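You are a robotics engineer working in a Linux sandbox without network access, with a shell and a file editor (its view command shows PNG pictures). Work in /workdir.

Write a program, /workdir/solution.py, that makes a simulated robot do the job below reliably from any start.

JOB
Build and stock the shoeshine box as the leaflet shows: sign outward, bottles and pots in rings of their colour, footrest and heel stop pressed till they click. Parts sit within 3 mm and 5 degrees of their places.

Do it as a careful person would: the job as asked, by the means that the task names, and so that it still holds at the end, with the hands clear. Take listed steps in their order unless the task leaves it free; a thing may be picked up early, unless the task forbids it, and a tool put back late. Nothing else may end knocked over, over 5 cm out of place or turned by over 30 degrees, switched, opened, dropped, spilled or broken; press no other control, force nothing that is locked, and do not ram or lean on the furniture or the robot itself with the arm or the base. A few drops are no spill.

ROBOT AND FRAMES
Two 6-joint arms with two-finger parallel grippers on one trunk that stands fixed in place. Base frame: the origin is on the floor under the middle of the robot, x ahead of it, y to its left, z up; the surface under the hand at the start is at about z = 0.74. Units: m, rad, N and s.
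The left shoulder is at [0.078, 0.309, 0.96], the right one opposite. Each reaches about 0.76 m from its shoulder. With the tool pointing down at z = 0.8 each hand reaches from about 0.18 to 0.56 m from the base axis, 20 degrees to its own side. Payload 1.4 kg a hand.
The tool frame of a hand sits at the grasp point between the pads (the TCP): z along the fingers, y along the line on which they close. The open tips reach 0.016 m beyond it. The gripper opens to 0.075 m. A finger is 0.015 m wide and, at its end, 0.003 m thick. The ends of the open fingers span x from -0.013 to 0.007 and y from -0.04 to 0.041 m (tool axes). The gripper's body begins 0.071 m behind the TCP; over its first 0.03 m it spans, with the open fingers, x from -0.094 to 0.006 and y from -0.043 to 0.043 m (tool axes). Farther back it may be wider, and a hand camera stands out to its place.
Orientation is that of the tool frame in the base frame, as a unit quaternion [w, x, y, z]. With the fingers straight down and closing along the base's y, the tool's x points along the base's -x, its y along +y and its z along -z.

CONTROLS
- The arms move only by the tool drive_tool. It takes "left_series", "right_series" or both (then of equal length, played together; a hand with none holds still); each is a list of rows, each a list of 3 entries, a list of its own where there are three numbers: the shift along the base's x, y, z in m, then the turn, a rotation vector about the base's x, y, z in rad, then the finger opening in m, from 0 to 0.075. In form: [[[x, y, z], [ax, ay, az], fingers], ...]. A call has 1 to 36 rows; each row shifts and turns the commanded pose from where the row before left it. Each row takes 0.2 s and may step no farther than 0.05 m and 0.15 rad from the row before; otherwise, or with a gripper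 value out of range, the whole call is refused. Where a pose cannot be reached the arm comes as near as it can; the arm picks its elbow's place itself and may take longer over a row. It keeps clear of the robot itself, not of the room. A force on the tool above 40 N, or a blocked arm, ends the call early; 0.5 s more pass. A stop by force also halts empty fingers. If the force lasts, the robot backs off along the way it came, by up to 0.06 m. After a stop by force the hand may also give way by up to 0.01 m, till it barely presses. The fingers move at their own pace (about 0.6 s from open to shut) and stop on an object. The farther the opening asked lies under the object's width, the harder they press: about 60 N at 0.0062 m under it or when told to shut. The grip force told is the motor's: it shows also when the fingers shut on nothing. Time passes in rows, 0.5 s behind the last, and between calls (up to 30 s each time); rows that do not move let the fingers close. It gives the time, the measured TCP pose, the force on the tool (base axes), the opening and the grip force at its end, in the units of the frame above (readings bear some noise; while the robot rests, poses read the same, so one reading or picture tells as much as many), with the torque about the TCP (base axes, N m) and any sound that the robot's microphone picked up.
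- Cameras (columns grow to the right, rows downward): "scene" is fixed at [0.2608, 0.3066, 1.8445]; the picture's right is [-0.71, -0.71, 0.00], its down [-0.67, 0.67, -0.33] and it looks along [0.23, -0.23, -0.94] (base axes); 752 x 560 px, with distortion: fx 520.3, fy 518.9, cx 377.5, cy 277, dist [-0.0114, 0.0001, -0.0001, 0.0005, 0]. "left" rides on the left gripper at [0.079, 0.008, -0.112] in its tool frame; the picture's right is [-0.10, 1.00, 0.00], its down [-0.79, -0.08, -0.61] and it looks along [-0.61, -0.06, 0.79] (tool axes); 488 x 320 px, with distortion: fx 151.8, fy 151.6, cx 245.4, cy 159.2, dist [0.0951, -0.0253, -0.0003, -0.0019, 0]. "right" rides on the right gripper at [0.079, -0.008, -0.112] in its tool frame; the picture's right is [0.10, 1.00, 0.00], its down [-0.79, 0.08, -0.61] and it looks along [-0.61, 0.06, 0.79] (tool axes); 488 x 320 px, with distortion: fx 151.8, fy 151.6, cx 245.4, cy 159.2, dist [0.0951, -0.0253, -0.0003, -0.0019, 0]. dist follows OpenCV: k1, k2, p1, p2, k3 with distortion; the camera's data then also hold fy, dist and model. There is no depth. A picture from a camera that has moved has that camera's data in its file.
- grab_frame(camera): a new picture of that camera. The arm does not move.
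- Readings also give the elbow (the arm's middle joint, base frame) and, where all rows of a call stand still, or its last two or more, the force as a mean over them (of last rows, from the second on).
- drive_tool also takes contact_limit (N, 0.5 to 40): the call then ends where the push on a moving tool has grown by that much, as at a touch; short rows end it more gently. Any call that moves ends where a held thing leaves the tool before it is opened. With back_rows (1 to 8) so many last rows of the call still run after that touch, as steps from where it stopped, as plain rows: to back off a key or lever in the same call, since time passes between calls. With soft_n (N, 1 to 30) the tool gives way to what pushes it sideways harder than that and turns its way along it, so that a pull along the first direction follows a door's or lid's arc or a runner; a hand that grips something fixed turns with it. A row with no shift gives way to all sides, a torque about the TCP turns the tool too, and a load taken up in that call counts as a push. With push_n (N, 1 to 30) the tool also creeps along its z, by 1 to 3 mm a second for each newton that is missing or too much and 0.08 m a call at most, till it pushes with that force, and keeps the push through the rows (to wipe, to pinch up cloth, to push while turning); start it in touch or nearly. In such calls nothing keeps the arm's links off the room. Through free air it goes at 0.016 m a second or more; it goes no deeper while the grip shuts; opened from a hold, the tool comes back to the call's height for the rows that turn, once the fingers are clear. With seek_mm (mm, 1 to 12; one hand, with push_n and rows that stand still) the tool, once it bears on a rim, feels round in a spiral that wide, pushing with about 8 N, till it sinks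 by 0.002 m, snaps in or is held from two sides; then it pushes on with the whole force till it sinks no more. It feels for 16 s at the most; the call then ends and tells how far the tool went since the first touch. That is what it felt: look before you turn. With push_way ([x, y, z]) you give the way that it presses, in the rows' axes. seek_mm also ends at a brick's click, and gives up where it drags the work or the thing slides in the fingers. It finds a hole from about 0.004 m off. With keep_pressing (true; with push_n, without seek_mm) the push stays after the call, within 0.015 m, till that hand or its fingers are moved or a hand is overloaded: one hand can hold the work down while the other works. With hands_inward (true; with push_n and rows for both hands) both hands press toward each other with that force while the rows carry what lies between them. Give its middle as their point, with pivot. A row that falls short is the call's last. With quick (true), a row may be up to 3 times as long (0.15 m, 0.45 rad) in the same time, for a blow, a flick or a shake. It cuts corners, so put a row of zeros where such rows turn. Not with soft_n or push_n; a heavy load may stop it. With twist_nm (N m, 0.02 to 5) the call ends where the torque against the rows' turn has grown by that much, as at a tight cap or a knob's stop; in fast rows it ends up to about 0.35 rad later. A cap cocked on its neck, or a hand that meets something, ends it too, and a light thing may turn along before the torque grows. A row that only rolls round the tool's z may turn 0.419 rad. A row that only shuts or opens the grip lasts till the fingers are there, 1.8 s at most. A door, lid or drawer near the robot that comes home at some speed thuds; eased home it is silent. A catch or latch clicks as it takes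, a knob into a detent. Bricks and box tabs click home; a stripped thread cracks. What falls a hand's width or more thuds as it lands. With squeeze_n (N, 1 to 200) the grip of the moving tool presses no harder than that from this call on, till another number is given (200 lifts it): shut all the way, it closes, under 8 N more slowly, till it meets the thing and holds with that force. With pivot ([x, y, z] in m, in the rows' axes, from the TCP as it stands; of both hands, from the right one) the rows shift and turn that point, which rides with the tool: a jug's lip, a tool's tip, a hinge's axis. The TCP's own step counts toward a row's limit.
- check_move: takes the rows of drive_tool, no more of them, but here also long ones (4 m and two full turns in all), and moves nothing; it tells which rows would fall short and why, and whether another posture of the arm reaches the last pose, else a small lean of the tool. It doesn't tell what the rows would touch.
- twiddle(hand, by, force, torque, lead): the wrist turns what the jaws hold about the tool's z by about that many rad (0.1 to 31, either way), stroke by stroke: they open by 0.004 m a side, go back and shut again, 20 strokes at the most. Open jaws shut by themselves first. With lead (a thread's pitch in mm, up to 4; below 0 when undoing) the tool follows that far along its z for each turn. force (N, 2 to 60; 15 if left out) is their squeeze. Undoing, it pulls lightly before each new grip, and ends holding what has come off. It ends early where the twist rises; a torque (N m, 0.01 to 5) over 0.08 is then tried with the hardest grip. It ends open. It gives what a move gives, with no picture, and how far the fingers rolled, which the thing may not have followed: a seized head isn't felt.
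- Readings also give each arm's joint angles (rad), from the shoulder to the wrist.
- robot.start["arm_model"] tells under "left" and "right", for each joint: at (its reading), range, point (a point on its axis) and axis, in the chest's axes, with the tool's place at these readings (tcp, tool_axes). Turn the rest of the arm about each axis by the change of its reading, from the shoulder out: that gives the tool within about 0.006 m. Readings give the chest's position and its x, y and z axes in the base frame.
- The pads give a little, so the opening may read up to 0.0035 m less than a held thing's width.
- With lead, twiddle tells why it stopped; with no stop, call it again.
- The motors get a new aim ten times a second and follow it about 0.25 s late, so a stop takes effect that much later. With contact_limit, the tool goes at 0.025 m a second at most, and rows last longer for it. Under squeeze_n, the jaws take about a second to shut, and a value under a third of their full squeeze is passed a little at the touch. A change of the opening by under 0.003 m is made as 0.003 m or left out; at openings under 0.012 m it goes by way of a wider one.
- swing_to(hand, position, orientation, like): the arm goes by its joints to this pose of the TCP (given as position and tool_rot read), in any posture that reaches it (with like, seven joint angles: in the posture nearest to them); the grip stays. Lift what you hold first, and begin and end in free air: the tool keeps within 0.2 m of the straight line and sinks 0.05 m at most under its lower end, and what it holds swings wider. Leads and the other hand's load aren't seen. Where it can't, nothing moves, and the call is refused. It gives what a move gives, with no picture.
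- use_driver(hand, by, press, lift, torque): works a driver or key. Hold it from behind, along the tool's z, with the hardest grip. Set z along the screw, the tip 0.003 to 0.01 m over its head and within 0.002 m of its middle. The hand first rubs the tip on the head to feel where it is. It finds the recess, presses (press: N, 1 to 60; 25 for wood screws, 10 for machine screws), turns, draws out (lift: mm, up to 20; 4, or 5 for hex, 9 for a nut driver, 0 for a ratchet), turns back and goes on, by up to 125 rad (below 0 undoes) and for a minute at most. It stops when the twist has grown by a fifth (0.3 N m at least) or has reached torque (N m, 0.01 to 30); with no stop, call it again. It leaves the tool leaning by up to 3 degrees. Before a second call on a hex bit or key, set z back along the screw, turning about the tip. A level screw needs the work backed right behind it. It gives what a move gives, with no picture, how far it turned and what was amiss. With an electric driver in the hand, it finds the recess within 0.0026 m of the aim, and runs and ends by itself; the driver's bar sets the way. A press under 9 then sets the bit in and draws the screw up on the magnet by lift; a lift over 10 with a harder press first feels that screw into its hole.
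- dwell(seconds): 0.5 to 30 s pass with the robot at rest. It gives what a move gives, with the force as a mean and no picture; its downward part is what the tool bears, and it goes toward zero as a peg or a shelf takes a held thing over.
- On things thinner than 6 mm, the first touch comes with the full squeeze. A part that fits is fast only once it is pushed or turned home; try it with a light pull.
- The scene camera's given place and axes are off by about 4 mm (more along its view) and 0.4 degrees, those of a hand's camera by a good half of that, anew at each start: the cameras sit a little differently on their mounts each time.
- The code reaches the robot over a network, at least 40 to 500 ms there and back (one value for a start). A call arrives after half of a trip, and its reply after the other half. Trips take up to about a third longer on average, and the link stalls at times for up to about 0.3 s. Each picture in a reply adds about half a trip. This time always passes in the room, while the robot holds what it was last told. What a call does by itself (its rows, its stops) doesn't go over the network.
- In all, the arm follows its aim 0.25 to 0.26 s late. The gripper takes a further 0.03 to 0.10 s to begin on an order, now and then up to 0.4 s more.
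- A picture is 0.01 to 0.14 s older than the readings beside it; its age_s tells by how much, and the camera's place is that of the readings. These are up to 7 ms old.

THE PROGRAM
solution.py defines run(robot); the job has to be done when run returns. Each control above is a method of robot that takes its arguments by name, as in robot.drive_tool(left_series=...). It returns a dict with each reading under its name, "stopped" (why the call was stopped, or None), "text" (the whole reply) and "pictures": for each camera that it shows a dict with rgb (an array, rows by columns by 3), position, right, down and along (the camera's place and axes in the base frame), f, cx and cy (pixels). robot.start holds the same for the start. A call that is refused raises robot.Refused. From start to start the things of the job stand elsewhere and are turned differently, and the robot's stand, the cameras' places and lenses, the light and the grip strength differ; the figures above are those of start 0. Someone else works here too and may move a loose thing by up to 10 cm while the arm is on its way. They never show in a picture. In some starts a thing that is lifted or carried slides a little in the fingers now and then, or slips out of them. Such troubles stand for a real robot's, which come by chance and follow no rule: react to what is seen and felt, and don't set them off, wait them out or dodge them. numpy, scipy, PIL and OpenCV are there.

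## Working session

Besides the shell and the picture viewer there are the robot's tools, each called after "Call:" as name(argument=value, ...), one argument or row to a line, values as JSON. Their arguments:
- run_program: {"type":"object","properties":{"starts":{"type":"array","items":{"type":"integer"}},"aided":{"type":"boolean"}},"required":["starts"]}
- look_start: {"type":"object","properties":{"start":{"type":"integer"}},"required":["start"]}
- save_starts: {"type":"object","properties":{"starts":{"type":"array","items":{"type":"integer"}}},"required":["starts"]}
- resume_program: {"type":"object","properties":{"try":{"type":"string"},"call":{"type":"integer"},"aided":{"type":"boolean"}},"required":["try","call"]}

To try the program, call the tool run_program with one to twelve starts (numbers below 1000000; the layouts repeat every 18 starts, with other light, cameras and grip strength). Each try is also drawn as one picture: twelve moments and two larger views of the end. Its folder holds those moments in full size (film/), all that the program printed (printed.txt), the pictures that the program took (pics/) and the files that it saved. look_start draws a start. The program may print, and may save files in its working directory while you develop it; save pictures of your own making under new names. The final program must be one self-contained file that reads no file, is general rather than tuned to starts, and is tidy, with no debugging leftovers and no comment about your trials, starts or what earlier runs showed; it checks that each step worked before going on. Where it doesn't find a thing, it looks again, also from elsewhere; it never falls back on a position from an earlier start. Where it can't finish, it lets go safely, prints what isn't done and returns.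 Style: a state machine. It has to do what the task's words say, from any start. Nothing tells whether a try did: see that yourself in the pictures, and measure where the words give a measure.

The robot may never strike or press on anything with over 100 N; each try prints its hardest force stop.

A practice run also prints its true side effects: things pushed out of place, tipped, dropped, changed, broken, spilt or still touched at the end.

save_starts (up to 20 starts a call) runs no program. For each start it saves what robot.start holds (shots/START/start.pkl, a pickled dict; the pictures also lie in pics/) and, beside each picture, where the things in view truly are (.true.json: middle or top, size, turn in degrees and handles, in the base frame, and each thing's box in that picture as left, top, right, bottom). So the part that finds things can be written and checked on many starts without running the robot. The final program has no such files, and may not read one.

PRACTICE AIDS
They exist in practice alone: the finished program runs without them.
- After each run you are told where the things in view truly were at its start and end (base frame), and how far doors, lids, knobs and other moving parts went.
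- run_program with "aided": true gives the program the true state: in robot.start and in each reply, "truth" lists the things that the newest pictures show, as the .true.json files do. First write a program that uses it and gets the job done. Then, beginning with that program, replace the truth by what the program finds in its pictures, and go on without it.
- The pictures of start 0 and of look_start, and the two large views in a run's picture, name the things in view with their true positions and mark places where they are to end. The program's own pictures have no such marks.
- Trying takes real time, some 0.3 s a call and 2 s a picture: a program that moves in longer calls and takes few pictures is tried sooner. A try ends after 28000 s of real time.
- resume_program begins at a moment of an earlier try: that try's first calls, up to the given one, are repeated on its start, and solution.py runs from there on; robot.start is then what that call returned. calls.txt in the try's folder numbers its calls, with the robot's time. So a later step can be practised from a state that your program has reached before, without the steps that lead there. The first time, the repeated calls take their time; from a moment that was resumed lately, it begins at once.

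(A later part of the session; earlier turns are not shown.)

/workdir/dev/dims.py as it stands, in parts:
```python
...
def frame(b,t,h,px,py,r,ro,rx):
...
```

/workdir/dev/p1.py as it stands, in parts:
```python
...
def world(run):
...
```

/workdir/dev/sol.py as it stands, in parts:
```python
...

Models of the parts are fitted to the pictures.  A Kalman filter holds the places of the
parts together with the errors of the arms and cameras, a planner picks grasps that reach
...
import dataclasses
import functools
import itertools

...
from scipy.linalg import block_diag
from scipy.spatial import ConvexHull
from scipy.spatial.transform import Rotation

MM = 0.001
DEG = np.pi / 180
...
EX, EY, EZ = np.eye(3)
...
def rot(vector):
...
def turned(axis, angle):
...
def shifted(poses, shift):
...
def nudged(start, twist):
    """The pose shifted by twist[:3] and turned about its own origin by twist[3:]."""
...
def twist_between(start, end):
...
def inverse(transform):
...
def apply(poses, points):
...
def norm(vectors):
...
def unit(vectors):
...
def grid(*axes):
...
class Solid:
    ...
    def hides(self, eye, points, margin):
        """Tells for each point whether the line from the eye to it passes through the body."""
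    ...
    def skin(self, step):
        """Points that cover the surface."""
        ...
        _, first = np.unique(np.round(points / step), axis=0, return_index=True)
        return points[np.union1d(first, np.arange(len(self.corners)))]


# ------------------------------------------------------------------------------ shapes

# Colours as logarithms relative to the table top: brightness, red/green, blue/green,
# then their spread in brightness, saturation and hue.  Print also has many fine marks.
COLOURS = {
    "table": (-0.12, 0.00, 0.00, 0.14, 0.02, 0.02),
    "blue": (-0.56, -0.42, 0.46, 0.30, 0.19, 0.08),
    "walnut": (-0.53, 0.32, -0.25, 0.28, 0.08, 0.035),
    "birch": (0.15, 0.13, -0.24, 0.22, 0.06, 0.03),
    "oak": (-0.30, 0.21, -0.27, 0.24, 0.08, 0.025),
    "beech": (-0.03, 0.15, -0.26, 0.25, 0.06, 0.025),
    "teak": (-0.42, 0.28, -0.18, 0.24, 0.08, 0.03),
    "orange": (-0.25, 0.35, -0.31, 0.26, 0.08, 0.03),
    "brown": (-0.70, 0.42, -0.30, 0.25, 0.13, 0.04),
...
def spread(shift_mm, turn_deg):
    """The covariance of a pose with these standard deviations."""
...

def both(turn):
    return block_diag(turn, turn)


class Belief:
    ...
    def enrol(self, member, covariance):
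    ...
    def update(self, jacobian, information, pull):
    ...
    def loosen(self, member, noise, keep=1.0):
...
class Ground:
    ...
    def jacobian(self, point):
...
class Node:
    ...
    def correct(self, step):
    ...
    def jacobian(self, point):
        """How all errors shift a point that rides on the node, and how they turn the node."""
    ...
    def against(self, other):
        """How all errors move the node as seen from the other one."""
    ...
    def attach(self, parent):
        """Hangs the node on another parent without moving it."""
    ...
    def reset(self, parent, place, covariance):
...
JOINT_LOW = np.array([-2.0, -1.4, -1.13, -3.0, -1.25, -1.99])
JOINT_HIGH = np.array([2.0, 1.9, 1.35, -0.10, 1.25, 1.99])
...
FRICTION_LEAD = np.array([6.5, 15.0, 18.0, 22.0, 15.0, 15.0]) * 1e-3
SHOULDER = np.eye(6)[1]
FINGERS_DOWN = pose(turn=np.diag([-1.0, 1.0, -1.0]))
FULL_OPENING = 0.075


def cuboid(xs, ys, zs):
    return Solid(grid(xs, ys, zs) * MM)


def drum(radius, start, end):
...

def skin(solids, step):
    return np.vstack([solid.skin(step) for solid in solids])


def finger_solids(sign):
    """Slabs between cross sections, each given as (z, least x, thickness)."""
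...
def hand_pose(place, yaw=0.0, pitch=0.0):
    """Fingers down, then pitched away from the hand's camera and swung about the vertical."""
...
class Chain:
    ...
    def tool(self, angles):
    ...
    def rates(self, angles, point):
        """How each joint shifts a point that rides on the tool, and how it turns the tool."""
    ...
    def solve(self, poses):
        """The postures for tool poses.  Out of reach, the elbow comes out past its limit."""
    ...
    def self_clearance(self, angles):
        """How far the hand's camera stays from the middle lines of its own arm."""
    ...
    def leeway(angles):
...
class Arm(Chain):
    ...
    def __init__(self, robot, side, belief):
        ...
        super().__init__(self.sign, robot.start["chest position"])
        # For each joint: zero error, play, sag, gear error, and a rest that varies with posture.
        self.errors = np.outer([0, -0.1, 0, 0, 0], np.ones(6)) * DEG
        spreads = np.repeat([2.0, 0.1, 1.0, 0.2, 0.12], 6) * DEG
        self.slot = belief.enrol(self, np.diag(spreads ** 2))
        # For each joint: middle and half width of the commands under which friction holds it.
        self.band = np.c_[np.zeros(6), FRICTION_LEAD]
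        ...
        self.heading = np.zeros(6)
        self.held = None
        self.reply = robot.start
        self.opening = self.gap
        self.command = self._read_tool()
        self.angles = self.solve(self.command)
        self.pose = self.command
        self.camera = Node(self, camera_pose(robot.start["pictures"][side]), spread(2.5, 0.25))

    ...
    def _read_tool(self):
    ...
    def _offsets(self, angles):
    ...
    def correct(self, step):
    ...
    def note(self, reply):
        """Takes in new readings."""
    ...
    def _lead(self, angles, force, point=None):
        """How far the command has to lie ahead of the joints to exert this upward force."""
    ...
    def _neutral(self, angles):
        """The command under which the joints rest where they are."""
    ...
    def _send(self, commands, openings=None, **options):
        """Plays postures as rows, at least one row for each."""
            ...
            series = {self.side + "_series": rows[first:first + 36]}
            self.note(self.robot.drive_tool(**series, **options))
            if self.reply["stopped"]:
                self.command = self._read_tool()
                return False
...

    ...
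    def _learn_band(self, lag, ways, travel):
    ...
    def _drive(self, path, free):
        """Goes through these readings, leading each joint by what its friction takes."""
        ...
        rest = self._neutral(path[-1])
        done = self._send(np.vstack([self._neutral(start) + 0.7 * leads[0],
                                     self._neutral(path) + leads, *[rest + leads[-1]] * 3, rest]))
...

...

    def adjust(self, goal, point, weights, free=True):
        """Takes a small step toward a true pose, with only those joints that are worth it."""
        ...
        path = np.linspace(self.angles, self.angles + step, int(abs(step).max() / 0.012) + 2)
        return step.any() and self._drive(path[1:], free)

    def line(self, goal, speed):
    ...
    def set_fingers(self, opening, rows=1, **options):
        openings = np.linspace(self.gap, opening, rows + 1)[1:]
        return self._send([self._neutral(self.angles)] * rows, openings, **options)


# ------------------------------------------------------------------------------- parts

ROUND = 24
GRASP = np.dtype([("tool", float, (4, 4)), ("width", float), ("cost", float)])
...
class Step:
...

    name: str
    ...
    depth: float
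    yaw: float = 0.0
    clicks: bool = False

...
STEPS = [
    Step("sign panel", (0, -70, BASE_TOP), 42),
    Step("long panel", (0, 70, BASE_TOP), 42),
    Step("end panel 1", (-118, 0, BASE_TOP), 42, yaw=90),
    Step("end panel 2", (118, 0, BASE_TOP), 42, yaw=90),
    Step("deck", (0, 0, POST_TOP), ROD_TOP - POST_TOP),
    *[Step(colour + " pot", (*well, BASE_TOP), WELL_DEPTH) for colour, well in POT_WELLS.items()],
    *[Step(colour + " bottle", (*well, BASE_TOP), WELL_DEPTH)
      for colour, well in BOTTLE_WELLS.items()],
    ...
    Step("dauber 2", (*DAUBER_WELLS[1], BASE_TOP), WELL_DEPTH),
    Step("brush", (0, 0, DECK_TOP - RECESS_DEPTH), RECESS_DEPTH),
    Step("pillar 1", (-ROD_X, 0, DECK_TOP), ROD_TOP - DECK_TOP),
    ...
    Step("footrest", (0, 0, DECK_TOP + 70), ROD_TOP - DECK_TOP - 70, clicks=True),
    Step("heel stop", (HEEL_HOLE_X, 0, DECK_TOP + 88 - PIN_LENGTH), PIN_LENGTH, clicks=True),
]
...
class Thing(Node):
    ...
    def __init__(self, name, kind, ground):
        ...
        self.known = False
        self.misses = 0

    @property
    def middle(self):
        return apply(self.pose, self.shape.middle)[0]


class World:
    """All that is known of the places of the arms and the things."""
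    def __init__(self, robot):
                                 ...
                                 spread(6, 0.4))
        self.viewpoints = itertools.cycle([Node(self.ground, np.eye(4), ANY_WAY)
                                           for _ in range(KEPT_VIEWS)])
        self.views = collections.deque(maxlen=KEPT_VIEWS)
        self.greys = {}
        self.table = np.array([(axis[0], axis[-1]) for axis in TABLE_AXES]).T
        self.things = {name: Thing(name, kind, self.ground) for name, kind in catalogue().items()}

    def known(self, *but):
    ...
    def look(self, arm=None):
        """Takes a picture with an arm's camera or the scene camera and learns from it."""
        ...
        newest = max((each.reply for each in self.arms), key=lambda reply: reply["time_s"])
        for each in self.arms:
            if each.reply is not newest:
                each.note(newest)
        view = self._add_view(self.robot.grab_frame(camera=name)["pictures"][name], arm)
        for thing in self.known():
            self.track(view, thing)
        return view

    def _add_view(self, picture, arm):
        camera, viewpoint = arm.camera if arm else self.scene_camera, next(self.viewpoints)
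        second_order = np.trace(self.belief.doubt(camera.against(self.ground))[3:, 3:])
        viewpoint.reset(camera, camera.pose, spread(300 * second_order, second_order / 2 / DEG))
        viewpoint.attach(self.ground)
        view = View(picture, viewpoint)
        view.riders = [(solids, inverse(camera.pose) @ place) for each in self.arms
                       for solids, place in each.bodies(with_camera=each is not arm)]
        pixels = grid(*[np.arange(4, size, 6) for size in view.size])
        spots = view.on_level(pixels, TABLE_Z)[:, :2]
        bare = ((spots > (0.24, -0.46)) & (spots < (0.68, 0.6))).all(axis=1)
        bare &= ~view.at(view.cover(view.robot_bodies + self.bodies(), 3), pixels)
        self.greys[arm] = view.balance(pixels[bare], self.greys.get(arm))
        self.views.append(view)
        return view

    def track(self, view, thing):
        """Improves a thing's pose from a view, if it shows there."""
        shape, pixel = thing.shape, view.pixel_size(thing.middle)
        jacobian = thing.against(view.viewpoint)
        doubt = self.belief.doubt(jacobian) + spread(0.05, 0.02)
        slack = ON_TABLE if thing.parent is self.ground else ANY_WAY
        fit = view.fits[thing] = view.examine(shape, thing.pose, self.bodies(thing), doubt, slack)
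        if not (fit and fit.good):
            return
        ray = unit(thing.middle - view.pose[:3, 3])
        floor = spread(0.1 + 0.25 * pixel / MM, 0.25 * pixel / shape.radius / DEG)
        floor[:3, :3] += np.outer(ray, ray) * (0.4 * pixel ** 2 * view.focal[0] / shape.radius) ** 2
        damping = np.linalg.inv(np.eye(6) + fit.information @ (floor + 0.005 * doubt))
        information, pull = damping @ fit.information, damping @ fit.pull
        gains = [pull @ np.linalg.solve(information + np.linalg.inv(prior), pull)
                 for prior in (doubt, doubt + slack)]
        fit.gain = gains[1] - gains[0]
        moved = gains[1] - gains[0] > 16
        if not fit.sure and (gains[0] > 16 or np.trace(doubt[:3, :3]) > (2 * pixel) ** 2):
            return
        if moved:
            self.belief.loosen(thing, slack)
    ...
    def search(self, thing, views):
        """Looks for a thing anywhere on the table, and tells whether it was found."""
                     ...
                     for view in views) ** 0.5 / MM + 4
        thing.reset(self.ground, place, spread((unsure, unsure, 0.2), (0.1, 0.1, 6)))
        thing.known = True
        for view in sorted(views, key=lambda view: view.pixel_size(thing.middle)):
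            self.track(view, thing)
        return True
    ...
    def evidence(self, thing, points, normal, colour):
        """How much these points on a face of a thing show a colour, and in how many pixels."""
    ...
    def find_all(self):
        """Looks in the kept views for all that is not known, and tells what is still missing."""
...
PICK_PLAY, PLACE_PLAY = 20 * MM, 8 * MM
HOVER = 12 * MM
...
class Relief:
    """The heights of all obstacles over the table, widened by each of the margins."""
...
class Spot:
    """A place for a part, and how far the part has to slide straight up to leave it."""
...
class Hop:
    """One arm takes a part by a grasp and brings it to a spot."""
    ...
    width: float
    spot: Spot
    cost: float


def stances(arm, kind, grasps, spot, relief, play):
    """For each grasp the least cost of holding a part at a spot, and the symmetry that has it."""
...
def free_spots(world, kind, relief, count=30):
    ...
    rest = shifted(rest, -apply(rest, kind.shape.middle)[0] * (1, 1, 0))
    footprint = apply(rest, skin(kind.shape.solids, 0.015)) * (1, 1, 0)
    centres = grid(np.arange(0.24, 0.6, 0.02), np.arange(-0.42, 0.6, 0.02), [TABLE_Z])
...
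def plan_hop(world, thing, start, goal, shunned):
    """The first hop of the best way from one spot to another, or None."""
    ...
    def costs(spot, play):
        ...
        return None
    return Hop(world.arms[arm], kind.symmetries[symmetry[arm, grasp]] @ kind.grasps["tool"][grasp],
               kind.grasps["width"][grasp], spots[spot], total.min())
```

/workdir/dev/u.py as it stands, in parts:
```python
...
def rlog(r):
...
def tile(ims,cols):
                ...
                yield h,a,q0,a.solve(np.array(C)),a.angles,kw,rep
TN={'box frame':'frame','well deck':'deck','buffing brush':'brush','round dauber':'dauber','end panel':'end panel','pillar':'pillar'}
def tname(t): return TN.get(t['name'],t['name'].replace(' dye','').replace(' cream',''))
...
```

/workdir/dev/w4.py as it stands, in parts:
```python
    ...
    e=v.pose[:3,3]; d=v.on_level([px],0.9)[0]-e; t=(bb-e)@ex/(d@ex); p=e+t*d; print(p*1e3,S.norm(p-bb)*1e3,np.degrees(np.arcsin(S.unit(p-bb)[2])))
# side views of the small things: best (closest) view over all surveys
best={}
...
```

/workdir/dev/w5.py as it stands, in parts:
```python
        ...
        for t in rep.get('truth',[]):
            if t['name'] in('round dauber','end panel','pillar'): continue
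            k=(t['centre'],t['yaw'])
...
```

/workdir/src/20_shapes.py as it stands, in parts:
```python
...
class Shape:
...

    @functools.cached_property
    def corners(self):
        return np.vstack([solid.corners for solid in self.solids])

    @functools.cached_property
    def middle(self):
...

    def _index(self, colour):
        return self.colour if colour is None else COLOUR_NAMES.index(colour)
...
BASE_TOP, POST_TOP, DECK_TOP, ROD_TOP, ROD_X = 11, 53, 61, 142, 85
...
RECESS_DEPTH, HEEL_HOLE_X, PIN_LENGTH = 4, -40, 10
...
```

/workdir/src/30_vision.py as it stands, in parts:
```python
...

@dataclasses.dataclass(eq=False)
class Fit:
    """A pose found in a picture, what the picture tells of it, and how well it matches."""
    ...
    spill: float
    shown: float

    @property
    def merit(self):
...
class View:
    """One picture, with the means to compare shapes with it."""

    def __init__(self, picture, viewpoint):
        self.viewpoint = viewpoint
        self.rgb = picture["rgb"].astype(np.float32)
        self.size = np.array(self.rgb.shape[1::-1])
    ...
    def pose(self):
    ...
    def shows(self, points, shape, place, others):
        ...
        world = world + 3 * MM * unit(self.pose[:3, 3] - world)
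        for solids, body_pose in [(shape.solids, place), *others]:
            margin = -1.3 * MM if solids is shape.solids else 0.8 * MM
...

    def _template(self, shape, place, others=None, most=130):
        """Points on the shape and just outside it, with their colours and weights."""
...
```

```bash
cd /workdir; cat > build.sh <<'EOF'
#!/bin/bash
# usage: build.sh [dev tail files]   (no argument: the final program, lines marked #DEV stripped)
cd /workdir
(cat src/*.py; echo "def trace(*a): pass") > dev/sol.py
if [ -n "$1" ]; then cat src/*.py "$@" > solution.py; else cat src/*.py | grep -v '#DEV' > solution.py; fi
EOF
sed -i -E 's/^(.*(thing\.scores =|rack\.ev=|thing\.dbg=|fit\.gain =).*)$/\1 #DEV/' src/*.py
cat > src/80_pilot.py <<'EOF'


# ------------------------------------------------------------------------------ moving

TRAVEL_SPEED, RISING_SPEED, SINKING_SPEED = 0.2, 0.09, 0.06
HEADROOM = 16 * MM
ARMS_APART = 30 * MM
# Postures as (swing toward the other arm in degrees, reach, pitch in degrees).
PARKED = {"left": (-35, 0.22, 5), "right": (0, 0.22, 5)}
LOOKOUTS = {"right": [(55, 0.39, 8), (30, 0.25, 0), (15, 0.46, 15), (0, 0.39, 6)],
            "left": [(-10, 0.27, 0), (-10, 0.43, 10), (30, 0.46, 15), (38, 0.33, 0)]}


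def high_posture(arm, swing, reach, pitch):
    swing = -arm.sign * swing * DEG
    place = arm.base + (reach * np.cos(swing), reach * np.sin(swing), 0.02)
    return np.clip(arm.solve(hand_pose(place, swing, pitch * DEG)), JOINT_LOW, JOINT_HIGH)


def paced(arm, postures, speed):
    """The way through these postures, resampled to one posture for each row."""
    steps = np.maximum(norm(np.diff(arm.tool(postures)[:, :3, 3], axis=0)) / (ROW_TIME * speed),
                       norm(np.diff(postures, axis=0)) / 0.14)
    way = np.r_[0, np.cumsum(steps)]
    rows = np.linspace(0, way[-1], int(np.ceil(way[-1] - 1e-3)) + 1)[1:]
    return np.transpose([np.interp(rows, way, angles) for angles in postures.T])


class Pilot:
    """Takes the arms from posture to posture, clear of the things and of each other."""

    def __init__(self, world):
        self.world = world

    def other(self, arm):
        return self.world.arms[arm is self.world.arms[0]]

    @staticmethod
    def _cloud(arm, postures):
        points = arm.points(postures, arm.gap)
        if arm.held:
            load = apply(arm.tool(postures) @ arm.held.local, arm.held.shape.skin)
            points = np.concatenate([points, load], -2)
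        return points

    def meets_other(self, arm, postures):
        """For each posture, whether it comes too close to the other arm."""
        other = self.other(arm)
        tree = KDTree(self._cloud(other, other.posture)[::3])
        distances = tree.query(self._cloud(arm, postures)[:, ::5],
                               distance_upper_bound=ARMS_APART)[0]
        return np.isfinite(distances).any(axis=1)

    def _lifts(self, arm, line, relief, level):
        """How far each posture has to be raised to pass over the obstacles, or None."""
        lifts = np.zeros(len(line))
        for _ in range(5):
            raised = arm.raised(line, lifts)
            lacking = relief.depth(self._cloud(arm, raised), level).max(axis=1) + HEADROOM
            if lacking.max() < 3 * MM:
                return lifts if arm.self_clearance(raised[1:-1]).min() > 0.075 else None
            lifts = maximum_filter1d(np.clip(lifts + np.maximum(lacking, 0), 0, 0.3), 3)
            lifts = np.minimum(np.maximum.accumulate(lifts),
                               np.maximum.accumulate(lifts[::-1])[::-1])
        return None

    def route(self, arm, goal, relief):
        """The rows of a way straight up, across and straight down to a posture, or None."""
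        ends = np.array([np.clip(arm.posture, JOINT_LOW, JOINT_HIGH), goal])
        detour = np.r_[high_posture(arm, 15, 0.33, 10)[:5], ends[:, 5].mean()]
        for level, via in itertools.product((5, 4, 3, 2), (ends.mean(axis=0), detour)):
            line = paced(arm, np.array([ends[0], via, goal]), TRAVEL_SPEED / 2)
            line = np.vstack([ends[0], ends[0], line, goal])
            lifts = self._lifts(arm, line, relief, level)
            if lifts is not None:
                up, down = (arm.raised(np.tile(end, (12, 1)), np.linspace(0, lift, 12))
                            for end, lift in zip(ends, lifts[[0, -1]]))
                return np.vstack([paced(arm, up, RISING_SPEED),
                                  paced(arm, arm.raised(line, lifts), TRAVEL_SPEED),
                                  paced(arm, down[::-1], SINKING_SPEED)])
        return None

    def make_room(self, arm, postures):
        if self.meets_other(arm, postures).any():
            self.park(self.other(arm))

    def travel(self, arm, goal, insist=True):
        path = self.route(arm, goal, Relief(self.world, arm.held))
        if path is None:
            raise Mishap("there is no free way for the " + arm.side + " arm")
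        if len(path):
            if insist:
                self.make_room(arm, path)
            arm.follow(path)

    def park(self, arm):
        goal = high_posture(arm, *PARKED[arm.side])
        if norm(goal - arm.posture) > 0.1:
            self.travel(arm, goal, insist=False)

    def glide(self, arm, goal, speed=SINKING_SPEED, free=True):
        """Goes straight to a tool pose nearby."""
        path = np.clip(arm.line(goal, speed), JOINT_LOW, JOINT_HIGH)
        self.make_room(arm, path[-1:])
        arm.follow(path, free)

    def look_around(self, arm, shift=0):
        """Yields views of the table from high up, swung by shift degrees."""
        for swing, reach, pitch in LOOKOUTS[arm.side]:
            self.travel(arm, high_posture(arm, swing + shift, reach, pitch))
            yield self.world.look(arm)
        self.park(arm)
        yield self.world.look(arm)

    def _vantages(self, arm, target, worth, relief):
        """Free postures whose camera points at the target, the most promising first."""
        aims = grid(np.arange(-180, 180, 15), np.arange(-10, 61, 10), (-35, 0, 35), (4, 18),
                    (0.15, 0.19, 0.24, 0.3, 0.38))
        yaw, pitch, aside, ahead = aims[:, :4].T * DEG
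        tools = np.tile(np.eye(4), (len(aims), 1, 1))
        tools[:, :3, :3] = rot(np.outer(yaw, EZ)) @ rot(np.outer(-pitch, EY)) @ FINGERS_DOWN[:3, :3]
        rays = unit(np.c_[-np.tan(ahead), np.tan(aside), np.ones(len(aims))]) * aims[:, 4:]
        tools[:, :3, 3] = target - apply(tools, (arm.camera.local[:3, 3] + rays)[:, None])[:, 0]
        postures = arm.solve(tools)
        eyes = (tools @ arm.camera.local)[:, :3, 3]
        value = (worth(eyes) * (arm.leeway(postures) > 0.08) * (arm.self_clearance(postures) > 0.09)
                 / (1 + 0.06 * norm(postures - arm.posture) + 0.1 * abs(aside)))
        best = np.argsort(-value)[:min(900, np.count_nonzero(value > 0))]
        best = best[relief.depth(arm.points(postures[best], arm.gap)).max(axis=1) < -HEADROOM]
        best = best[~self.meets_other(arm, postures[best])][:80]
        return zip(value[best], eyes[best], postures[best])

    def watch(self, arms, thing, points, worth):
        """Brings one of the arms to where its camera sees these points of a thing best."""
        relief, points = Relief(self.world), apply(thing.pose, points)
        options = []
        for arm in arms:
            bodies = self.world.bodies() + self.other(arm).bodies()
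            for value, eye, posture in self._vantages(arm, points.mean(axis=0), worth, relief):
                seen = in_sight(eye, points + 4 * MM * unit(eye - points), bodies, 0)
                options.append((value * seen.mean(), arm, posture))
        for value, arm, posture in sorted(options, key=lambda option: -option[0])[:12]:
            path = self.route(arm, posture, relief)
            if value > 0 and path is not None and not self.meets_other(arm, path).any():
                trace("watch", arm.side, thing.name, posture, value) #DEV
                if len(path):
                    arm.follow(path)
                return self.world.look(arm)
        return None
EOF
cat > src/90_job.py <<'EOF'


# ----------------------------------------------------------------------- state machine

State = enum.Enum("State", "SURVEY ORIENT CHOOSE FIND PLAN APPROACH GRASP CARRY ALIGN ENTER "
                           "SEAT RELEASE CHECK PRESS RECOVER REVIEW FINISH END")
FRONT_LABEL = grid(np.linspace(-13, 13, 14), [-84], np.linspace(3, BASE_TOP - 3, 3)) * MM
MOST_SURVEYS, MOST_TAKES, MOST_LANDINGS, MOST_PRESSES = 3, 10, 16, 3
AIM_HEIGHT = 5 * MM
CLICK_FORCES = (14, 22, 30, 34)


class Job:
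    """The state machine.  Each state is a method that returns the next state."""

    def __init__(self, robot):
        self.world = World(robot)
        self.pilot = Pilot(self.world)
        self.things = self.world.things
        self.frame = self.things["frame"]
        self.placed = {}
        self.tries = collections.Counter()
        self.step = self.thing = self.hop = self.arm = self.symmetry = None
        self.problem = ""

    def run(self):
        state = State.SURVEY
        while state is not State.END:
            trace("==", state.name, self.thing and self.thing.name) #DEV
            try:
                state = getattr(self, state.name.lower())()
            except (Mishap, self.world.robot.Refused) as mishap:
                self.problem = str(mishap)
                trace("mishap", self.problem) #DEV
                state = State.RECOVER if self._may("recover", 40) else State.END
        undone = [step.name for step in STEPS if step not in self.placed]
        print(f"Not done: {', '.join(undone)} ({self.problem})." if undone
              else "The box is built and stocked.")

    def _may(self, what, most):
        self.tries[what] += 1
        return self.tries[what] <= most

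    def _give_up(self, problem):
        self.problem = problem
        return State.FINISH

    def _seat_of(self, step):
        """Where a part belongs, going by the part that guides it."""
        guide = next((each.seat for each in STEPS if each.name == step.guide), np.eye(4))
        return self.things[step.guide].pose @ inverse(guide) @ step.seat

    def _off_seat(self, step, thing):
        """The shift and the turn that would bring a part onto its seat."""
        seats = self._seat_of(step) @ thing.kind.symmetries
        twists = np.array([twist_between(thing.pose, seat) for seat in seats])
        twist = twists[np.argmin(norm(twists[:, 3:]))]
        return twist * (1, 1, 1, 1, 1, thing.kind.folds < ROUND)

    def _sits(self, step, thing):
        off = self._off_seat(step, thing)
        return not thing.lost and norm(off[:3]) < 2.5 * MM and norm(off[3:]) < 4 * DEG

    def _target(self):
        return self._seat_of(self.step) if self.hop.final else self.hop.spot.pose

    def _tool_over(self, height):
        """The tool pose that holds the part this high over its target."""
        return shifted(self._target(), height * EZ) @ self.symmetry @ inverse(self.thing.local)

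    def _height(self):
        return (self.thing.pose @ inverse(self.symmetry))[2, 3] - self._target()[2, 3]

    def _all_in_sight(self):
        """Looks for lost things in the views at hand, and tells whether none stays lost."""
        return all([self.world.find_again(thing) for thing in self.world.known() if thing.lost])

    def survey(self):
        """Looks over the table with both hands and finds everything on it."""
        self.world.forget()
        self.pilot.park(self.world.arms[0])
        for arm in reversed(self.world.arms):
            list(self.pilot.look_around(arm, 6 * self.tries["survey"]))
        self.world.look()
        missing = self.world.find_all()
        trace("survey", missing, self.world.agreement()) #DEV
        if self._may("survey", MOST_SURVEYS - 1) and (missing or self.world.agreement() < 0.9):
            return State.SURVEY
        return self._give_up("the frame was not found") if "frame" in missing else State.ORIENT

    def orient(self):
        """Finds the side of the frame that carries the FRONT label."""
        if self.frame.pose[:3, 1] @ (self.frame.pose[:3, 3] - self.world.arms[0].base) < 0:
            self.frame.local = self.frame.local @ turned(EZ, np.pi)
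        label, outward = apply(self.frame.pose, FRONT_LABEL).mean(axis=0), -self.frame.pose[:3, 1]
        self.pilot.watch(self.world.arms, self.frame, FRONT_LABEL,
                         lambda eyes: (eyes - label) @ outward / norm(eyes - label) ** 2.5)
        share, pixels = self.world.evidence(self.frame, FRONT_LABEL, -EY, "label")
        trace("label", share, pixels) #DEV
        if share < 0.1:
            self.frame.local = self.frame.local @ turned(EZ, np.pi)
        cheat(self) #DEV
        return State.CHOOSE

    def choose(self):
        """Takes up the first step of the leaflet that is not done."""
        self.step = next((step for step in STEPS if step not in self.placed), None)
        if self.step is None:
            return State.REVIEW
        self.thing = self.things[self.step.name]
        if not self._may(self.step, MOST_TAKES):
            return self._give_up(self.problem or f"the {self.thing.name} would not go in")
        return State.PLAN if self.thing.known and self._all_in_sight() else State.FIND

    def find(self):
        """Looks for what is missing, from one place after the other."""
        wanted = [thing for thing in self.things.values() if thing.lost]
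        wanted += [self.thing] * (not self.thing.known and self.thing not in wanted)
        arms = sorted(self.world.arms, key=lambda arm: arm is not self.arm)
        views = itertools.chain(map(self.world.look, [None, *arms]),
                                *[self.pilot.look_around(arm, 4 * self.tries[self.step] - 4)
                                  for arm in arms])
        for _ in views:
            wanted = [thing for thing in wanted if not self.world.find_again(thing)]
            if not wanted:
                return State.PLAN
        self.problem = f"the {wanted[0].name} was not found"
        for thing in wanted:
            thing.known, thing.misses = False, 0
        return State.PLAN if self.thing.known and self.frame.known else State.CHOOSE

    def plan(self):
        """Picks the arm, the grasp, and if need be a place to set the part down on the way."""
        goal = Spot(self._seat_of(self.step), self.step.depth * MM)
        self.hop = plan_hop(self.world, self.thing, Spot(self.thing.pose, 6 * MM), goal, 0)
        if self.hop is None:
            return self._give_up(f"the {self.thing.name} is out of reach")
        trace("hop", self.hop.arm.side, self.hop.final, self.hop.cost, self.hop.tool[:3, 3] / MM, np.arctan2(-self.hop.tool[2, 0], -self.hop.tool[2, 2]) / DEG) #DEV
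        self.arm = self.hop.arm
        return State.APPROACH

    def approach(self):
        """Brings the open hand over the part, looks again, and lowers it round the part."""
        arm, thing, planned = self.arm, self.thing, self.thing.pose
        arm.set_fingers(min(FULL_OPENING, self.hop.width + PICK_PLAY))
        grip = thing.pose @ self.hop.tool
        rise = apply(thing.pose, thing.shape.corners)[:, 2].max() - grip[2, 3] + 40 * MM
        self.pilot.travel(arm, arm.raised(arm.solve(grip)[None], [rise])[0])
        if not self.world.confirm(arm, thing) or not self._all_in_sight():
            return State.FIND
        if norm(twist_between(planned, thing.pose) * (1, 1, 1, 0.05, 0.05, 0.05)) > 10 * MM:
            return State.CHOOSE
        grip = arm.solve(thing.pose @ self.hop.tool)
        way = arm.raised(np.tile(grip, (8, 1)), np.linspace(rise - 5 * MM, 10 * MM, 8))
        self.pilot.make_room(arm, way)
        arm.follow(np.vstack([way[0], paced(arm, way, SINKING_SPEED),
                              paced(arm, np.array([way[-1], grip]), SINKING_SPEED / 2)]))
        return State.GRASP

    def grasp(self):
        """Closes the fingers on the part and makes sure that they hold it."""
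        arm, thing = self.arm, self.thing
        for _ in range(3):
            self.world.look(arm)
            goal = thing.pose @ self.hop.tool
            off = twist_between(arm.pose, goal)
            trace("grasp off", off[:3] / MM, off[3:] / DEG) #DEV
            if thing.lost or norm(off[:3]) > 12 * MM:
                raise Mishap(f"the {thing.name} has moved")
            if norm(off[:3]) < 2 * MM or not arm.adjust(goal, goal[:3, 3], tolerances(1.2, 1.5)):
                break
        arm.set_fingers(0)
        trace("gap", arm.gap / MM, self.hop.width / MM) #DEV
        if abs(arm.gap - self.hop.width) > min(5 * MM, 0.7 * self.hop.width):
            arm.set_fingers(min(FULL_OPENING, self.hop.width + PICK_PLAY))
            raise Mishap(f"the fingers missed the {thing.name}")
        self.world.take(arm, thing, self.hop.tool)
        return State.CARRY

    def carry(self):
        """Carries the part to just over its target."""
        arm, thing = self.arm, self.thing
        spot = Spot(self._target(), self.hop.spot.depth)
        grasp = np.array([(inverse(thing.local), self.hop.width, 0)], GRASP)
        cost, symmetry = stances(arm, thing.kind, grasp, spot, Relief(self.world, thing),
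                                 PLACE_PLAY)
        trace("carry cost", cost) #DEV
        self.symmetry = (thing.kind.symmetries[symmetry[0]] if np.isfinite(cost[0])
                         else self.hop.symmetry)
        self.pilot.travel(arm, np.clip(arm.solve(self._tool_over(spot.depth + HOVER)),
                                       JOINT_LOW, JOINT_HIGH))
        self.tries["landing"] = 0
        return State.ALIGN if self.hop.final else State.SEAT

    def _side_view(self):
        """Has the other hand look at the held part from the side."""
        helper, thing = self.pilot.other(self.arm), self.thing
        foot = thing.shape.corners[apply(thing.pose, thing.shape.corners)[:, 2] < thing.middle[2]]
        target = apply(thing.pose, foot).mean(axis=0)
        ray = unit(target - self.arm.camera.pose[:3, 3])
        return self.pilot.watch([helper], thing, foot, lambda eyes: norm(
            np.cross(unit(target - eyes), ray)) / (norm(target - eyes) + thing.shape.radius))

    def _look_at_work(self):
        self.world.look(self.arm)
        if self.tries["side view", self.step]:
            self.world.look(self.pilot.other(self.arm))

    def align(self):
        """Lines the part up with its seat, just over the rim."""
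        arm, thing, depth = self.arm, self.thing, self.hop.spot.depth
        landing = self.tries["landing"]
        self._look_at_work()
        if (landing >= 1 or thing.shape.radius > 0.1) and self._may(("side view", self.step), 1):
            self._side_view()
        length = np.ptp(thing.shape.corners[:, :2], axis=0).max()
        yaw = 20 if thing.kind.folds == ROUND else 0.9 * MM / length / DEG
        weights = tolerances((0.4, 0.4, 2.0), (0.8, 0.8, yaw))
        angle = 2.4 * landing
        probe = 0.55 * np.sqrt(max(0, landing - 1)) * MM * np.array(
            [np.cos(angle), np.sin(angle), 0, 0, 0, 1.5 * np.sin(1.7 * angle) / max(length, 0.1)])
        for _ in range(5):
            aim = arm.lifted(nudged(self._tool_over(depth - MM), probe), AIM_HEIGHT)
            foot = (thing.pose @ inverse(self.symmetry))
            off = twist_between(foot, aim @ inverse(arm.pose) @ foot)
            trace("align off", off[:3] / MM, off[3:] / DEG, report(self)) #DEV
            if norm(off[:2]) > 25 * MM or self.frame.lost:
                raise Mishap("the box has moved")
            if norm(weights @ off) < 1.5 or not arm.adjust(aim, foot[:3, 3], weights):
                break
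            self._look_at_work()
        return State.ENTER

    def enter(self):
        """Lets the part down a little by the shoulder alone, and feels whether it goes in."""
        arm, depth = self.arm, self.hop.spot.depth
        arm.nod(depth - self._height() - 11 * MM)
        self._look_at_work()
        trace("entered", (depth - self._height()) / MM, report(self)) #DEV
        if depth - self._height() > min(3 * MM, 0.6 * depth):
            return State.SEAT
        if not self._may("landing", MOST_LANDINGS):
            return self._give_up(f"the {self.thing.name} would not go in")
        arm.nod(AIM_HEIGHT)
        return State.ALIGN

    def seat(self):
        """Slides the part all the way down, and presses it home where it has to click."""
        arm = self.arm
        if not self.hop.final:
            self.world.look(arm)
        self.pilot.glide(arm, self._tool_over(-2 * MM), 0.04, free=False)
        trace("seat height", self._height() / MM) #DEV
        if self.hop.final and self.step.clicks:
            for force in CLICK_FORCES:
                clicked = arm.press(force, self._target()[:3, 3])
                trace("press", force, clicked, self._height() / MM) #DEV
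                if clicked:
                    break
        elif self._height() > 2 * MM:
            arm.press(5, self._target()[:3, 3])
        self.world.look(arm)
        trace("seated", self._height() / MM, report(self)) #DEV
        return State.RELEASE

    def release(self):
        """Lets go and draws the hand straight up."""
        arm, thing = self.arm, self.thing
        arm.set_fingers(min(FULL_OPENING, self.hop.width + PLACE_PLAY), rows=2)
        self.world.leave(arm, self.frame if self.hop.final else self.world.ground,
                         min(max(self._height(), 0), 6 * MM))
        rise = apply(thing.pose, thing.shape.corners)[:, 2].max() - arm.pose[2, 3] + 35 * MM
        way = arm.raised(np.tile(arm.posture, (8, 1)), np.linspace(0, rise, 8))
        arm.follow(paced(arm, way, SINKING_SPEED))
        self.world.look(arm)
        return State.CHECK if self.hop.final else State.CHOOSE

    def check(self):
        """Sees whether the part sits where it belongs."""
        off = self._off_seat(self.step, self.thing) #DEV
        trace("check", off[:3] / MM, off[3:] / DEG, report(self)) #DEV
        self.placed[self.step] = self.thing
        return State.CHOOSE

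    def recover(self):
        """Takes stock after something unforeseen."""
        arm = self.arm
        if arm and arm.held and not arm.holds(self.hop.width):
            self.world.lose(arm)
        if arm and arm.held:
            return State.CARRY
        return State.CHOOSE if self.frame.known else State.SURVEY

    def review(self):
        return State.FINISH

    def finish(self):
        """Takes both hands clear."""
        for arm in self.world.arms:
            if arm.held:
                arm.set_fingers(min(FULL_OPENING, arm.gap + PLACE_PLAY))
                self.world.leave(arm, self.world.ground, 0)
            self.pilot.park(arm)
        return State.END


def run(robot):
    Job(robot).run()
EOF
python3 - <<'EOF'
def sub(f,*pairs):
    p='/workdir/src/'+f; s=open(p).read()
    for a,b in pairs:
        assert a in s,(f,a); s=s.replace(a,b)
    open(p,'w').write(s)
sub('10_geometry.py',("import functools\n","import enum\nimport functools\n"),("from scipy.spatial import ConvexHull\n","from scipy.ndimage import maximum_filter1d\nfrom scipy.spatial import ConvexHull, KDTree\n"),
("        return points[np.union1d(first, np.arange(len(self.corners)))]\n",'''        return points[np.union1d(first, np.arange(len(self.corners)))]


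def skin(solids, step):
    return np.vstack([solid.skin(step) for solid in solids])


def in_sight(eye, points, bodies, margin):
    """Which points are hidden by none of these (solids, pose) pairs."""
    seen = np.ones(len(points), bool)
    for solids, place in bodies:
        local = apply(inverse(place), np.vstack([eye, points]))
        for solid in solids:
            seen &= ~solid.hides(local[0], local[1:], margin)
    return seen
'''))
sub('20_shapes.py',("    def _index(self, colour):",'''    @functools.cached_property
    def skin(self):
        return skin(self.solids, 12 * MM)

    def _index(self, colour):'''))
s=open('/workdir/src/30_vision.py').read()
sub('30_vision.py',(s[s.index("        for solids, body_pose in [(shape.solids, place), *others]:"):s.index("    def _template")],'''        return (seen & in_sight(self.pose[:3, 3], world, [(shape.solids, place)], -1.3 * MM)
                & in_sight(self.pose[:3, 3], world, others, 0.8 * MM))

'''))
sub('40_belief.py',("def both(turn):",'''def tolerances(shift_mm, turn_deg):
    """Weights that measure a shift and a turn in these units."""
    return np.sqrt(np.linalg.inv(spread(shift_mm, turn_deg)))


def both(turn):'''))
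s=open('/workdir/src/50_arm.py').read()
sub('50_arm.py',('''def skin(solids, step):
    return np.vstack([solid.skin(step) for solid in solids])


''',''),("FULL_OPENING = 0.075\n",'''FULL_OPENING = 0.075
ROW_TIME = 0.2


class Mishap(Exception):
    """Something did not go as planned."""
'''),
('''        self.errors = np.outer([0, -0.1, 0, 0, 0], np.ones(6)) * DEG
        spreads = np.repeat([2.0, 0.1, 1.0, 0.2, 0.12], 6) * DEG
        self.slot = belief.enrol(self, np.diag(spreads ** 2))
''','''        self.errors = USUAL_ERRORS.copy()
        self.slot = belief.enrol(self, ERROR_DOUBT)
'''),
("        # For each joint: zero error, play, sag, gear error, and a rest that varies with posture.\n",""),
("SHOULDER = np.eye(6)[1]\n",'''SHOULDER = np.eye(6)[1]
# For each joint: zero error, play, sag, gear error, and a rest that varies with posture.
USUAL_ERRORS = np.outer([0, -0.1, 0, 0, 0], np.ones(6)) * DEG
ERROR_DOUBT = np.diag(np.repeat([2.0, 0.1, 1.0, 0.2, 0.12], 6) * DEG) ** 2
'''),
('''                self.command = self._read_tool()
                return False
        return True
''','''                self.command = self._read_tool()
                raise Mishap(self.reply["stopped"])
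'''),
('''            self.note(self.robot.drive_tool(**series, **options))
''','''            self.note(self.robot.drive_tool(**series, **options))
            self.clicks += self.reply["text"].lower().count("click")
'''),("        self.held = None\n","        self.held = None\n        self.clicks = 0\n"),
(s[s.index("        done = self._send(np.vstack"):s.index("    def adjust(")],'''        self._send(np.vstack([self._neutral(start) + 0.7 * leads[0], self._neutral(path) + leads,
                              *[rest + leads[-1]] * 3, rest]))
        if free:
            self._learn_band(path[-1] - self.angles, ways[-1], self.angles - start)

    def follow(self, postures, free=True):
        self._drive(postures - self._offsets(postures), free)

'''),
("        return step.any() and self._drive(path[1:], free)\n",'''        if step.any():
            self._drive(path[1:], free)
        return step.any()

    def _shoulder_turn(self, angles, rise):
        return SHOULDER * rise / self.rates(angles, self.tool(angles)[:3, 3])[2, 1]

    def lifted(self, tool, rise):
        """The tool pose from which the shoulder alone brings the tool down to the given one."""
        angles = self.solve(tool)
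        return self.tool(angles + self._shoulder_turn(angles, rise))

    def nod(self, rise):
        """Raises or lowers the tool slowly by the shoulder alone, which keeps its aim best."""
        goal = self.angles + self._shoulder_turn(self.posture, rise)
        self._drive(np.linspace(self.angles, goal, int(abs(rise) / (5 * MM)) + 2)[1:], False)

    def press(self, force, point):
        """Presses down through a point for a moment, and tells whether something clicked."""
        clicks = self.clicks
        forces = np.r_[np.arange(4, force, 4), [force] * 3, np.arange(force, 0, -6), 0]
        self._send(self._neutral(self.angles)
                   + np.outer(-forces, self._lead(self.posture, 1.0, point)))
        return self.clicks > clicks
'''),
("        return self._send([self._neutral(self.angles)] * rows, openings, **options)\n",'''        self._send([self._neutral(self.angles)] * rows, openings, **options)

    def holds(self, width):
        return self.gap > 0.3 * width
'''))
sub('55_kinds.py',("@dataclasses.dataclass\nclass Step","@dataclasses.dataclass(frozen=True)\nclass Step"),("    yaw: float = 0.0\n",'    guide: str = "frame"\n    yaw: float = 0.0\n'),
('''WELL_DEPTH) for colour, well in POT''','''WELL_DEPTH)
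      for colour, well in POT'''),("WELL_DEPTH)",'WELL_DEPTH, "deck")'),("RECESS_DEPTH), RECESS_DEPTH)",'RECESS_DEPTH), RECESS_DEPTH, "deck")'),("PIN_LENGTH, clicks",'PIN_LENGTH, "footrest",\n         clicks'))
sub('70_planner.py',("    spot: Spot\n    cost: float\n","    spot: Spot\n    symmetry: np.ndarray\n    final: bool\n    cost: float\n"),
("skin(kind.shape.solids, 0.015)","kind.shape.skin"),
('''    return Hop(world.arms[arm], kind.symmetries[symmetry[arm, grasp]] @ kind.grasps["tool"][grasp],
               kind.grasps["width"][grasp], spots[spot], total.min())
''','''    before = kind.symmetries[symmetry[arm, grasp]]
    after = kind.symmetries[costs(spots[spot], PLACE_PLAY)[1][arm, grasp]]
    return Hop(world.arms[arm], before @ kind.grasps["tool"][grasp], kind.grasps["width"][grasp],
               spots[spot], after @ inverse(before), spot == 0, total.min())
'''))
sub('60_world.py',('''        self.misses = 0

''','''        self.misses = 0
        self.last_seen = 0

    @property
    def lost(self):
        return self.misses >= 2

'''),("        self.greys = {}\n","        self.greys = {}\n        self.view_count = 0\n"),
('''        for thing in self.known():
            self.track(view, thing)
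        return view
''','''        for each in self.arms:
            if each.held:
                self.belief.loosen(each.held, spread(0.1, 0.15))
        for thing in self.known(self.things["leaflet"], self.things["battens"]):
            self.track(view, thing)
            fit = view.fits[thing]
            if fit and fit.good:
                thing.misses, thing.last_seen = 0, view.number
            elif fit and fit.shown > 0.5 and thing.parent is self.ground:
                thing.misses += thing.name not in ("rack", "block")
        seen(self, view, arm) #DEV
        return view

    def confirm(self, arm, thing):
        """Takes a look, and tells whether the thing is still where it is thought to be."""
        fit = self.look(arm).fits[thing]
        if fit and not fit.good:
            thing.misses += 2
        return not thing.lost

    def find_again(self, thing):
        """Searches the views that were taken since a thing was last seen."""
        views = [view for view in self.views if view.number > thing.last_seen][-5:]
        return thing.known and not thing.lost or bool(views) and self.search(thing, views)

    def forget(self):
        """Starts afresh, with nothing known of the things or of the arms' errors."""
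        self.views.clear()
        for thing in self.things.values():
            thing.known = False
        for arm in self.arms:
            self.belief.loosen(arm, ERROR_DOUBT, keep=0.0)
            arm.correct(USUAL_ERRORS - arm.errors)
        for camera, (local, doubt) in self.mounts.items():
            camera.reset(camera.parent, camera.parent.pose @ local, doubt)

    def agreement(self):
        """The share of the sightings in the kept views that bear the belief out."""
        return np.mean([True] + [fit.good and not fit.moved for view in self.views
                                 for fit in view.fits.values() if fit])

    def take(self, arm, thing, tool):
        """Hangs a thing on the arm whose fingers have just shut on it."""
        self.belief.loosen(thing, spread((1.5, 1.5, 0.3), 1.5))
        off = twist_between(thing.pose @ tool, arm.pose)
        axes = both(arm.pose[:3, :3].T)[[1, 3, 5]]
        information = np.diag([0.5 * MM, 1.0 * DEG, 1.0 * DEG] ** np.array(-2.0))
        pads = arm.pose[:3, 3]
        self.belief.update(axes @ (thing.jacobian(pads) - arm.jacobian(pads)), information,
                           information @ axes @ off)
        self.look(arm)
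        thing.attach(arm)
        self.belief.loosen(thing, spread(0.3, 0.7))
        arm.held = thing

    def leave(self, arm, parent, drop):
        thing, arm.held = arm.held, None
        thing.attach(parent)
        thing.local = shifted(thing.local, -drop * EZ)
        self.belief.loosen(thing, spread((0.7, 0.7, 1.5), 1.5))

    def lose(self, arm):
        thing = arm.held
        self.leave(arm, self.ground, 0)
        thing.known, thing.last_seen = False, self.view_count
'''),
("        self.viewpoints = itertools.cycle(",'''        self.mounts = {camera: (camera.local, self.belief.doubt(self.belief.rows(camera, np.eye(6))))
                       for camera in (self.scene_camera, *(arm.camera for arm in self.arms))}
        self.viewpoints = itertools.cycle('''),
("        view = View(picture, viewpoint)\n","        self.view_count += 1\n        view = View(picture, viewpoint, self.view_count)\n"),
("        moved = gains[1] - gains[0] > 16\n","        fit.moved = gains[1] - gains[0] > 16\n"),("        if moved:","        if fit.moved:"),
('''(0.1, 0.1, 6)))
        thing.known = True
''','''(0.1, 0.1, 6)))
        thing.known, thing.misses, thing.last_seen = True, 0, self.view_count
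        trace("found", thing.name, thing.scores[:2], place[:3, 3], place[2, 2]) #DEV
'''))
sub('30_vision.py',("    def __init__(self, picture, viewpoint):\n        self.viewpoint = viewpoint\n","    def __init__(self, picture, viewpoint, number):\n        self.viewpoint, self.number = viewpoint, number\n"),("    shown: float\n","    shown: float\n    moved: bool = False\n"))
EOF
cat > dev/rec.py <<'EOF'


# ---- dev wrapper
import pickle as _pickle, time as _time, traceback as _tb
_real_run = run
_T = {}
def _fmt(a):
    if isinstance(a, (float, np.floating)): return '%.2f' % a
    if isinstance(a, (np.ndarray, list)) and len(a) and not isinstance(a[0], str): return '[' + ' '.join('%.*f' % (1 if abs(np.asarray(a, float)).max() > 1.5 else 2, x) for x in np.ravel(a)) + ']'
    return str(a)
def trace(*a):
    r = _T['r']; _T['f'].write('%d %.0fs ' % (r.n, r.t) + ' '.join(_fmt(x) for x in a) + '\n'); _T['f'].flush()
_TN = {'box frame': 'frame', 'well deck': 'deck', 'buffing brush': 'brush', 'round dauber': 'dauber'}
def _true(th):
    c = [t for t in _T['r'].truth if th.name.startswith(_TN.get(t['name'], t['name'].replace(' dye', '').replace(' cream', '')))]
    t = min(c, key=lambda t: norm(t['centre'] - th.middle), default=None)
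    return t if t and norm(t['centre'] - th.middle) < 0.03 else None
def report(job):
    g = job.things[job.step.guide]; a, b = _true(job.thing), _true(g)
    sd = np.sqrt(np.diag(job.world.belief.doubt(job.thing.against(g))))[:3] / MM
    f = job.world.views[-1].fits.get(job.thing)
    o = 'sd' + _fmt(sd) + (' fit %.2f' % f.support if f else ' nofit')
    if a and b: o += ' err' + _fmt((job.thing.middle - g.middle - a['centre'] + b['centre']) / MM + 1e-9) + ' tilt %s' % a['tilt']
    return o
def cheat(job):
    t = _true(job.frame)
    if t and job.frame.pose[:2, 0] @ [np.cos(t['yaw'] * DEG), np.sin(t['yaw'] * DEG)] < 0:
        trace('CHEAT flip'); job.frame.local = job.frame.local @ turned(EZ, np.pi)
def seen(world, view, arm):
    _T['r'].put(('belief', {}, dict(n=_T['r'].n, cam=view.pose, side=arm and arm.side, things={t.name: t.pose for t in world.known()}, table=world.table,
        arms=[(a.posture, a.gap, a.camera.local, a.errors.copy(), a.band.copy()) for a in world.arms],
        fits={t.name: (f.pose, f.support, f.fill, f.shown, f.moved) for t, f in view.fits.items() if f})))
    bad = ['%s %s%.2f/%.2f/%.2f' % (t.name, 'moved ' * int(f.moved), f.support, f.fill, f.shown) for t, f in view.fits.items() if f and (f.moved or not f.good and (f.shown > .5 or t.parent in world.arms))]
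    if bad: trace('   view', arm and arm.side, ', '.join(bad))
class _Rec:
    def __init__(s, robot):
        s._r = robot; s.Refused = robot.Refused; s.start = robot.start; s.truth = robot.start.get('truth', []); s.t = 0
        s.f = open('log.pkl', 'wb'); s.n = 0; s.put(('start', {}, robot.start))
    def put(s, e):
        if e[0] == 'grab_frame': e = (e[0], e[1], {**e[2], 'n': s.n, 'pictures': {k: {**p, 'rgb': None} for k, p in e[2]['pictures'].items()}})
        _pickle.dump(e, s.f); s.f.flush()
    def __getattr__(s, name):
        def call(**kw):
            r = getattr(s._r, name)(**kw); s.n += 1; s.put((name, kw, r)); s.t = r.get('time_s', s.t)
            if name == 'grab_frame': s.truth = r.get('truth', [])
            else:
                x = [l for l in r['text'].split('\n') if l.strip() and not l.startswith(('left_', 'right_', 'chest', 'time_s'))]
                if x: trace('   text', ' / '.join(x)[:200])
            if s.t > _T.get('limit', 2500): raise SystemError('dev time limit')
            return r
        return call
def run(robot):
    r = _T['r'] = _Rec(robot); _T['f'] = open('trace.txt', 'w'); t = _time.time(); c = _time.process_time()
    try: _real_run(r)
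    except Exception: print(_tb.format_exc()[-900:])
    print('calls', r.n, 'real %.0f cpu %.0f' % (_time.time() - t, _time.process_time() - c))
EOF
echo "_T['limit']=330" > dev/lim.py; ./build.sh dev/rec.py dev/lim.py; python3 -c "
import sys; sys.path.insert(0,'dev'); from u import *
L=rlog('015_start2'); print(L[1][2]['text'][:1500]); import sol"; ls runs/015_start2/pics | head -12; head -5 runs/015_start2/calls.txt | cut -c1-200; df -h /workdir | tail -1
```

```text
time_s: 3.3
left_position: [0.3399, 0.2074, 0.9584]
left_tool_rot: [0.006, 0.003, 1.0, 0.004]
left_wrist_force: [-0.3, 0.4, 0.0]
left_moment: [0.02, 0.03, -0.03]
left_finger_gap: 0.075
left_grip_force: 0.1
left_joint angles: [0.284, 0.241, 0.0, 1.639, 1.253, 1.583, 0.281]
left_elbow: [0.1399, 0.277, 1.216]
right_position: [0.275, -0.1743, 0.9808]
right_tool_rot: [-0.002, -0.259, 0.966, 0.007]
right_wrist_force: [1.4, 0.3, -0.4]
right_moment: [0.07, 0.01, 0.04]
right_finger_gap: 0.075
right_grip_force: 0.0
right_joint angles: [0.52, 0.079, 0.0, 1.74, 1.323, 1.557, -0.003]
right_elbow: [0.0958, -0.2799, 1.223]
right joints allow a turn about the tool's z of: [2.094, -2.094]
chest position: [0.0001, 0.0002, 0.96]
chest axes: [[1.0, 0.0, 0.0], [0.0, 1.0, 0.0], [0.0, 0.0, 1.0]]
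000_left.json
000_left.png
000_right.json
000_right.png
000_scene.json
000_scene.png
002_right.json
002_right.png
005_right.json
005_right.png
007_right.json
007_right.png
1 3.3 s drive_tool
2 3.5 s grab_frame
3 6.7 s drive_tool
4 6.8 s grab_frame
5 10.1 s drive_tool
/dev/vda        252G  1.9G   80G   3% /
```

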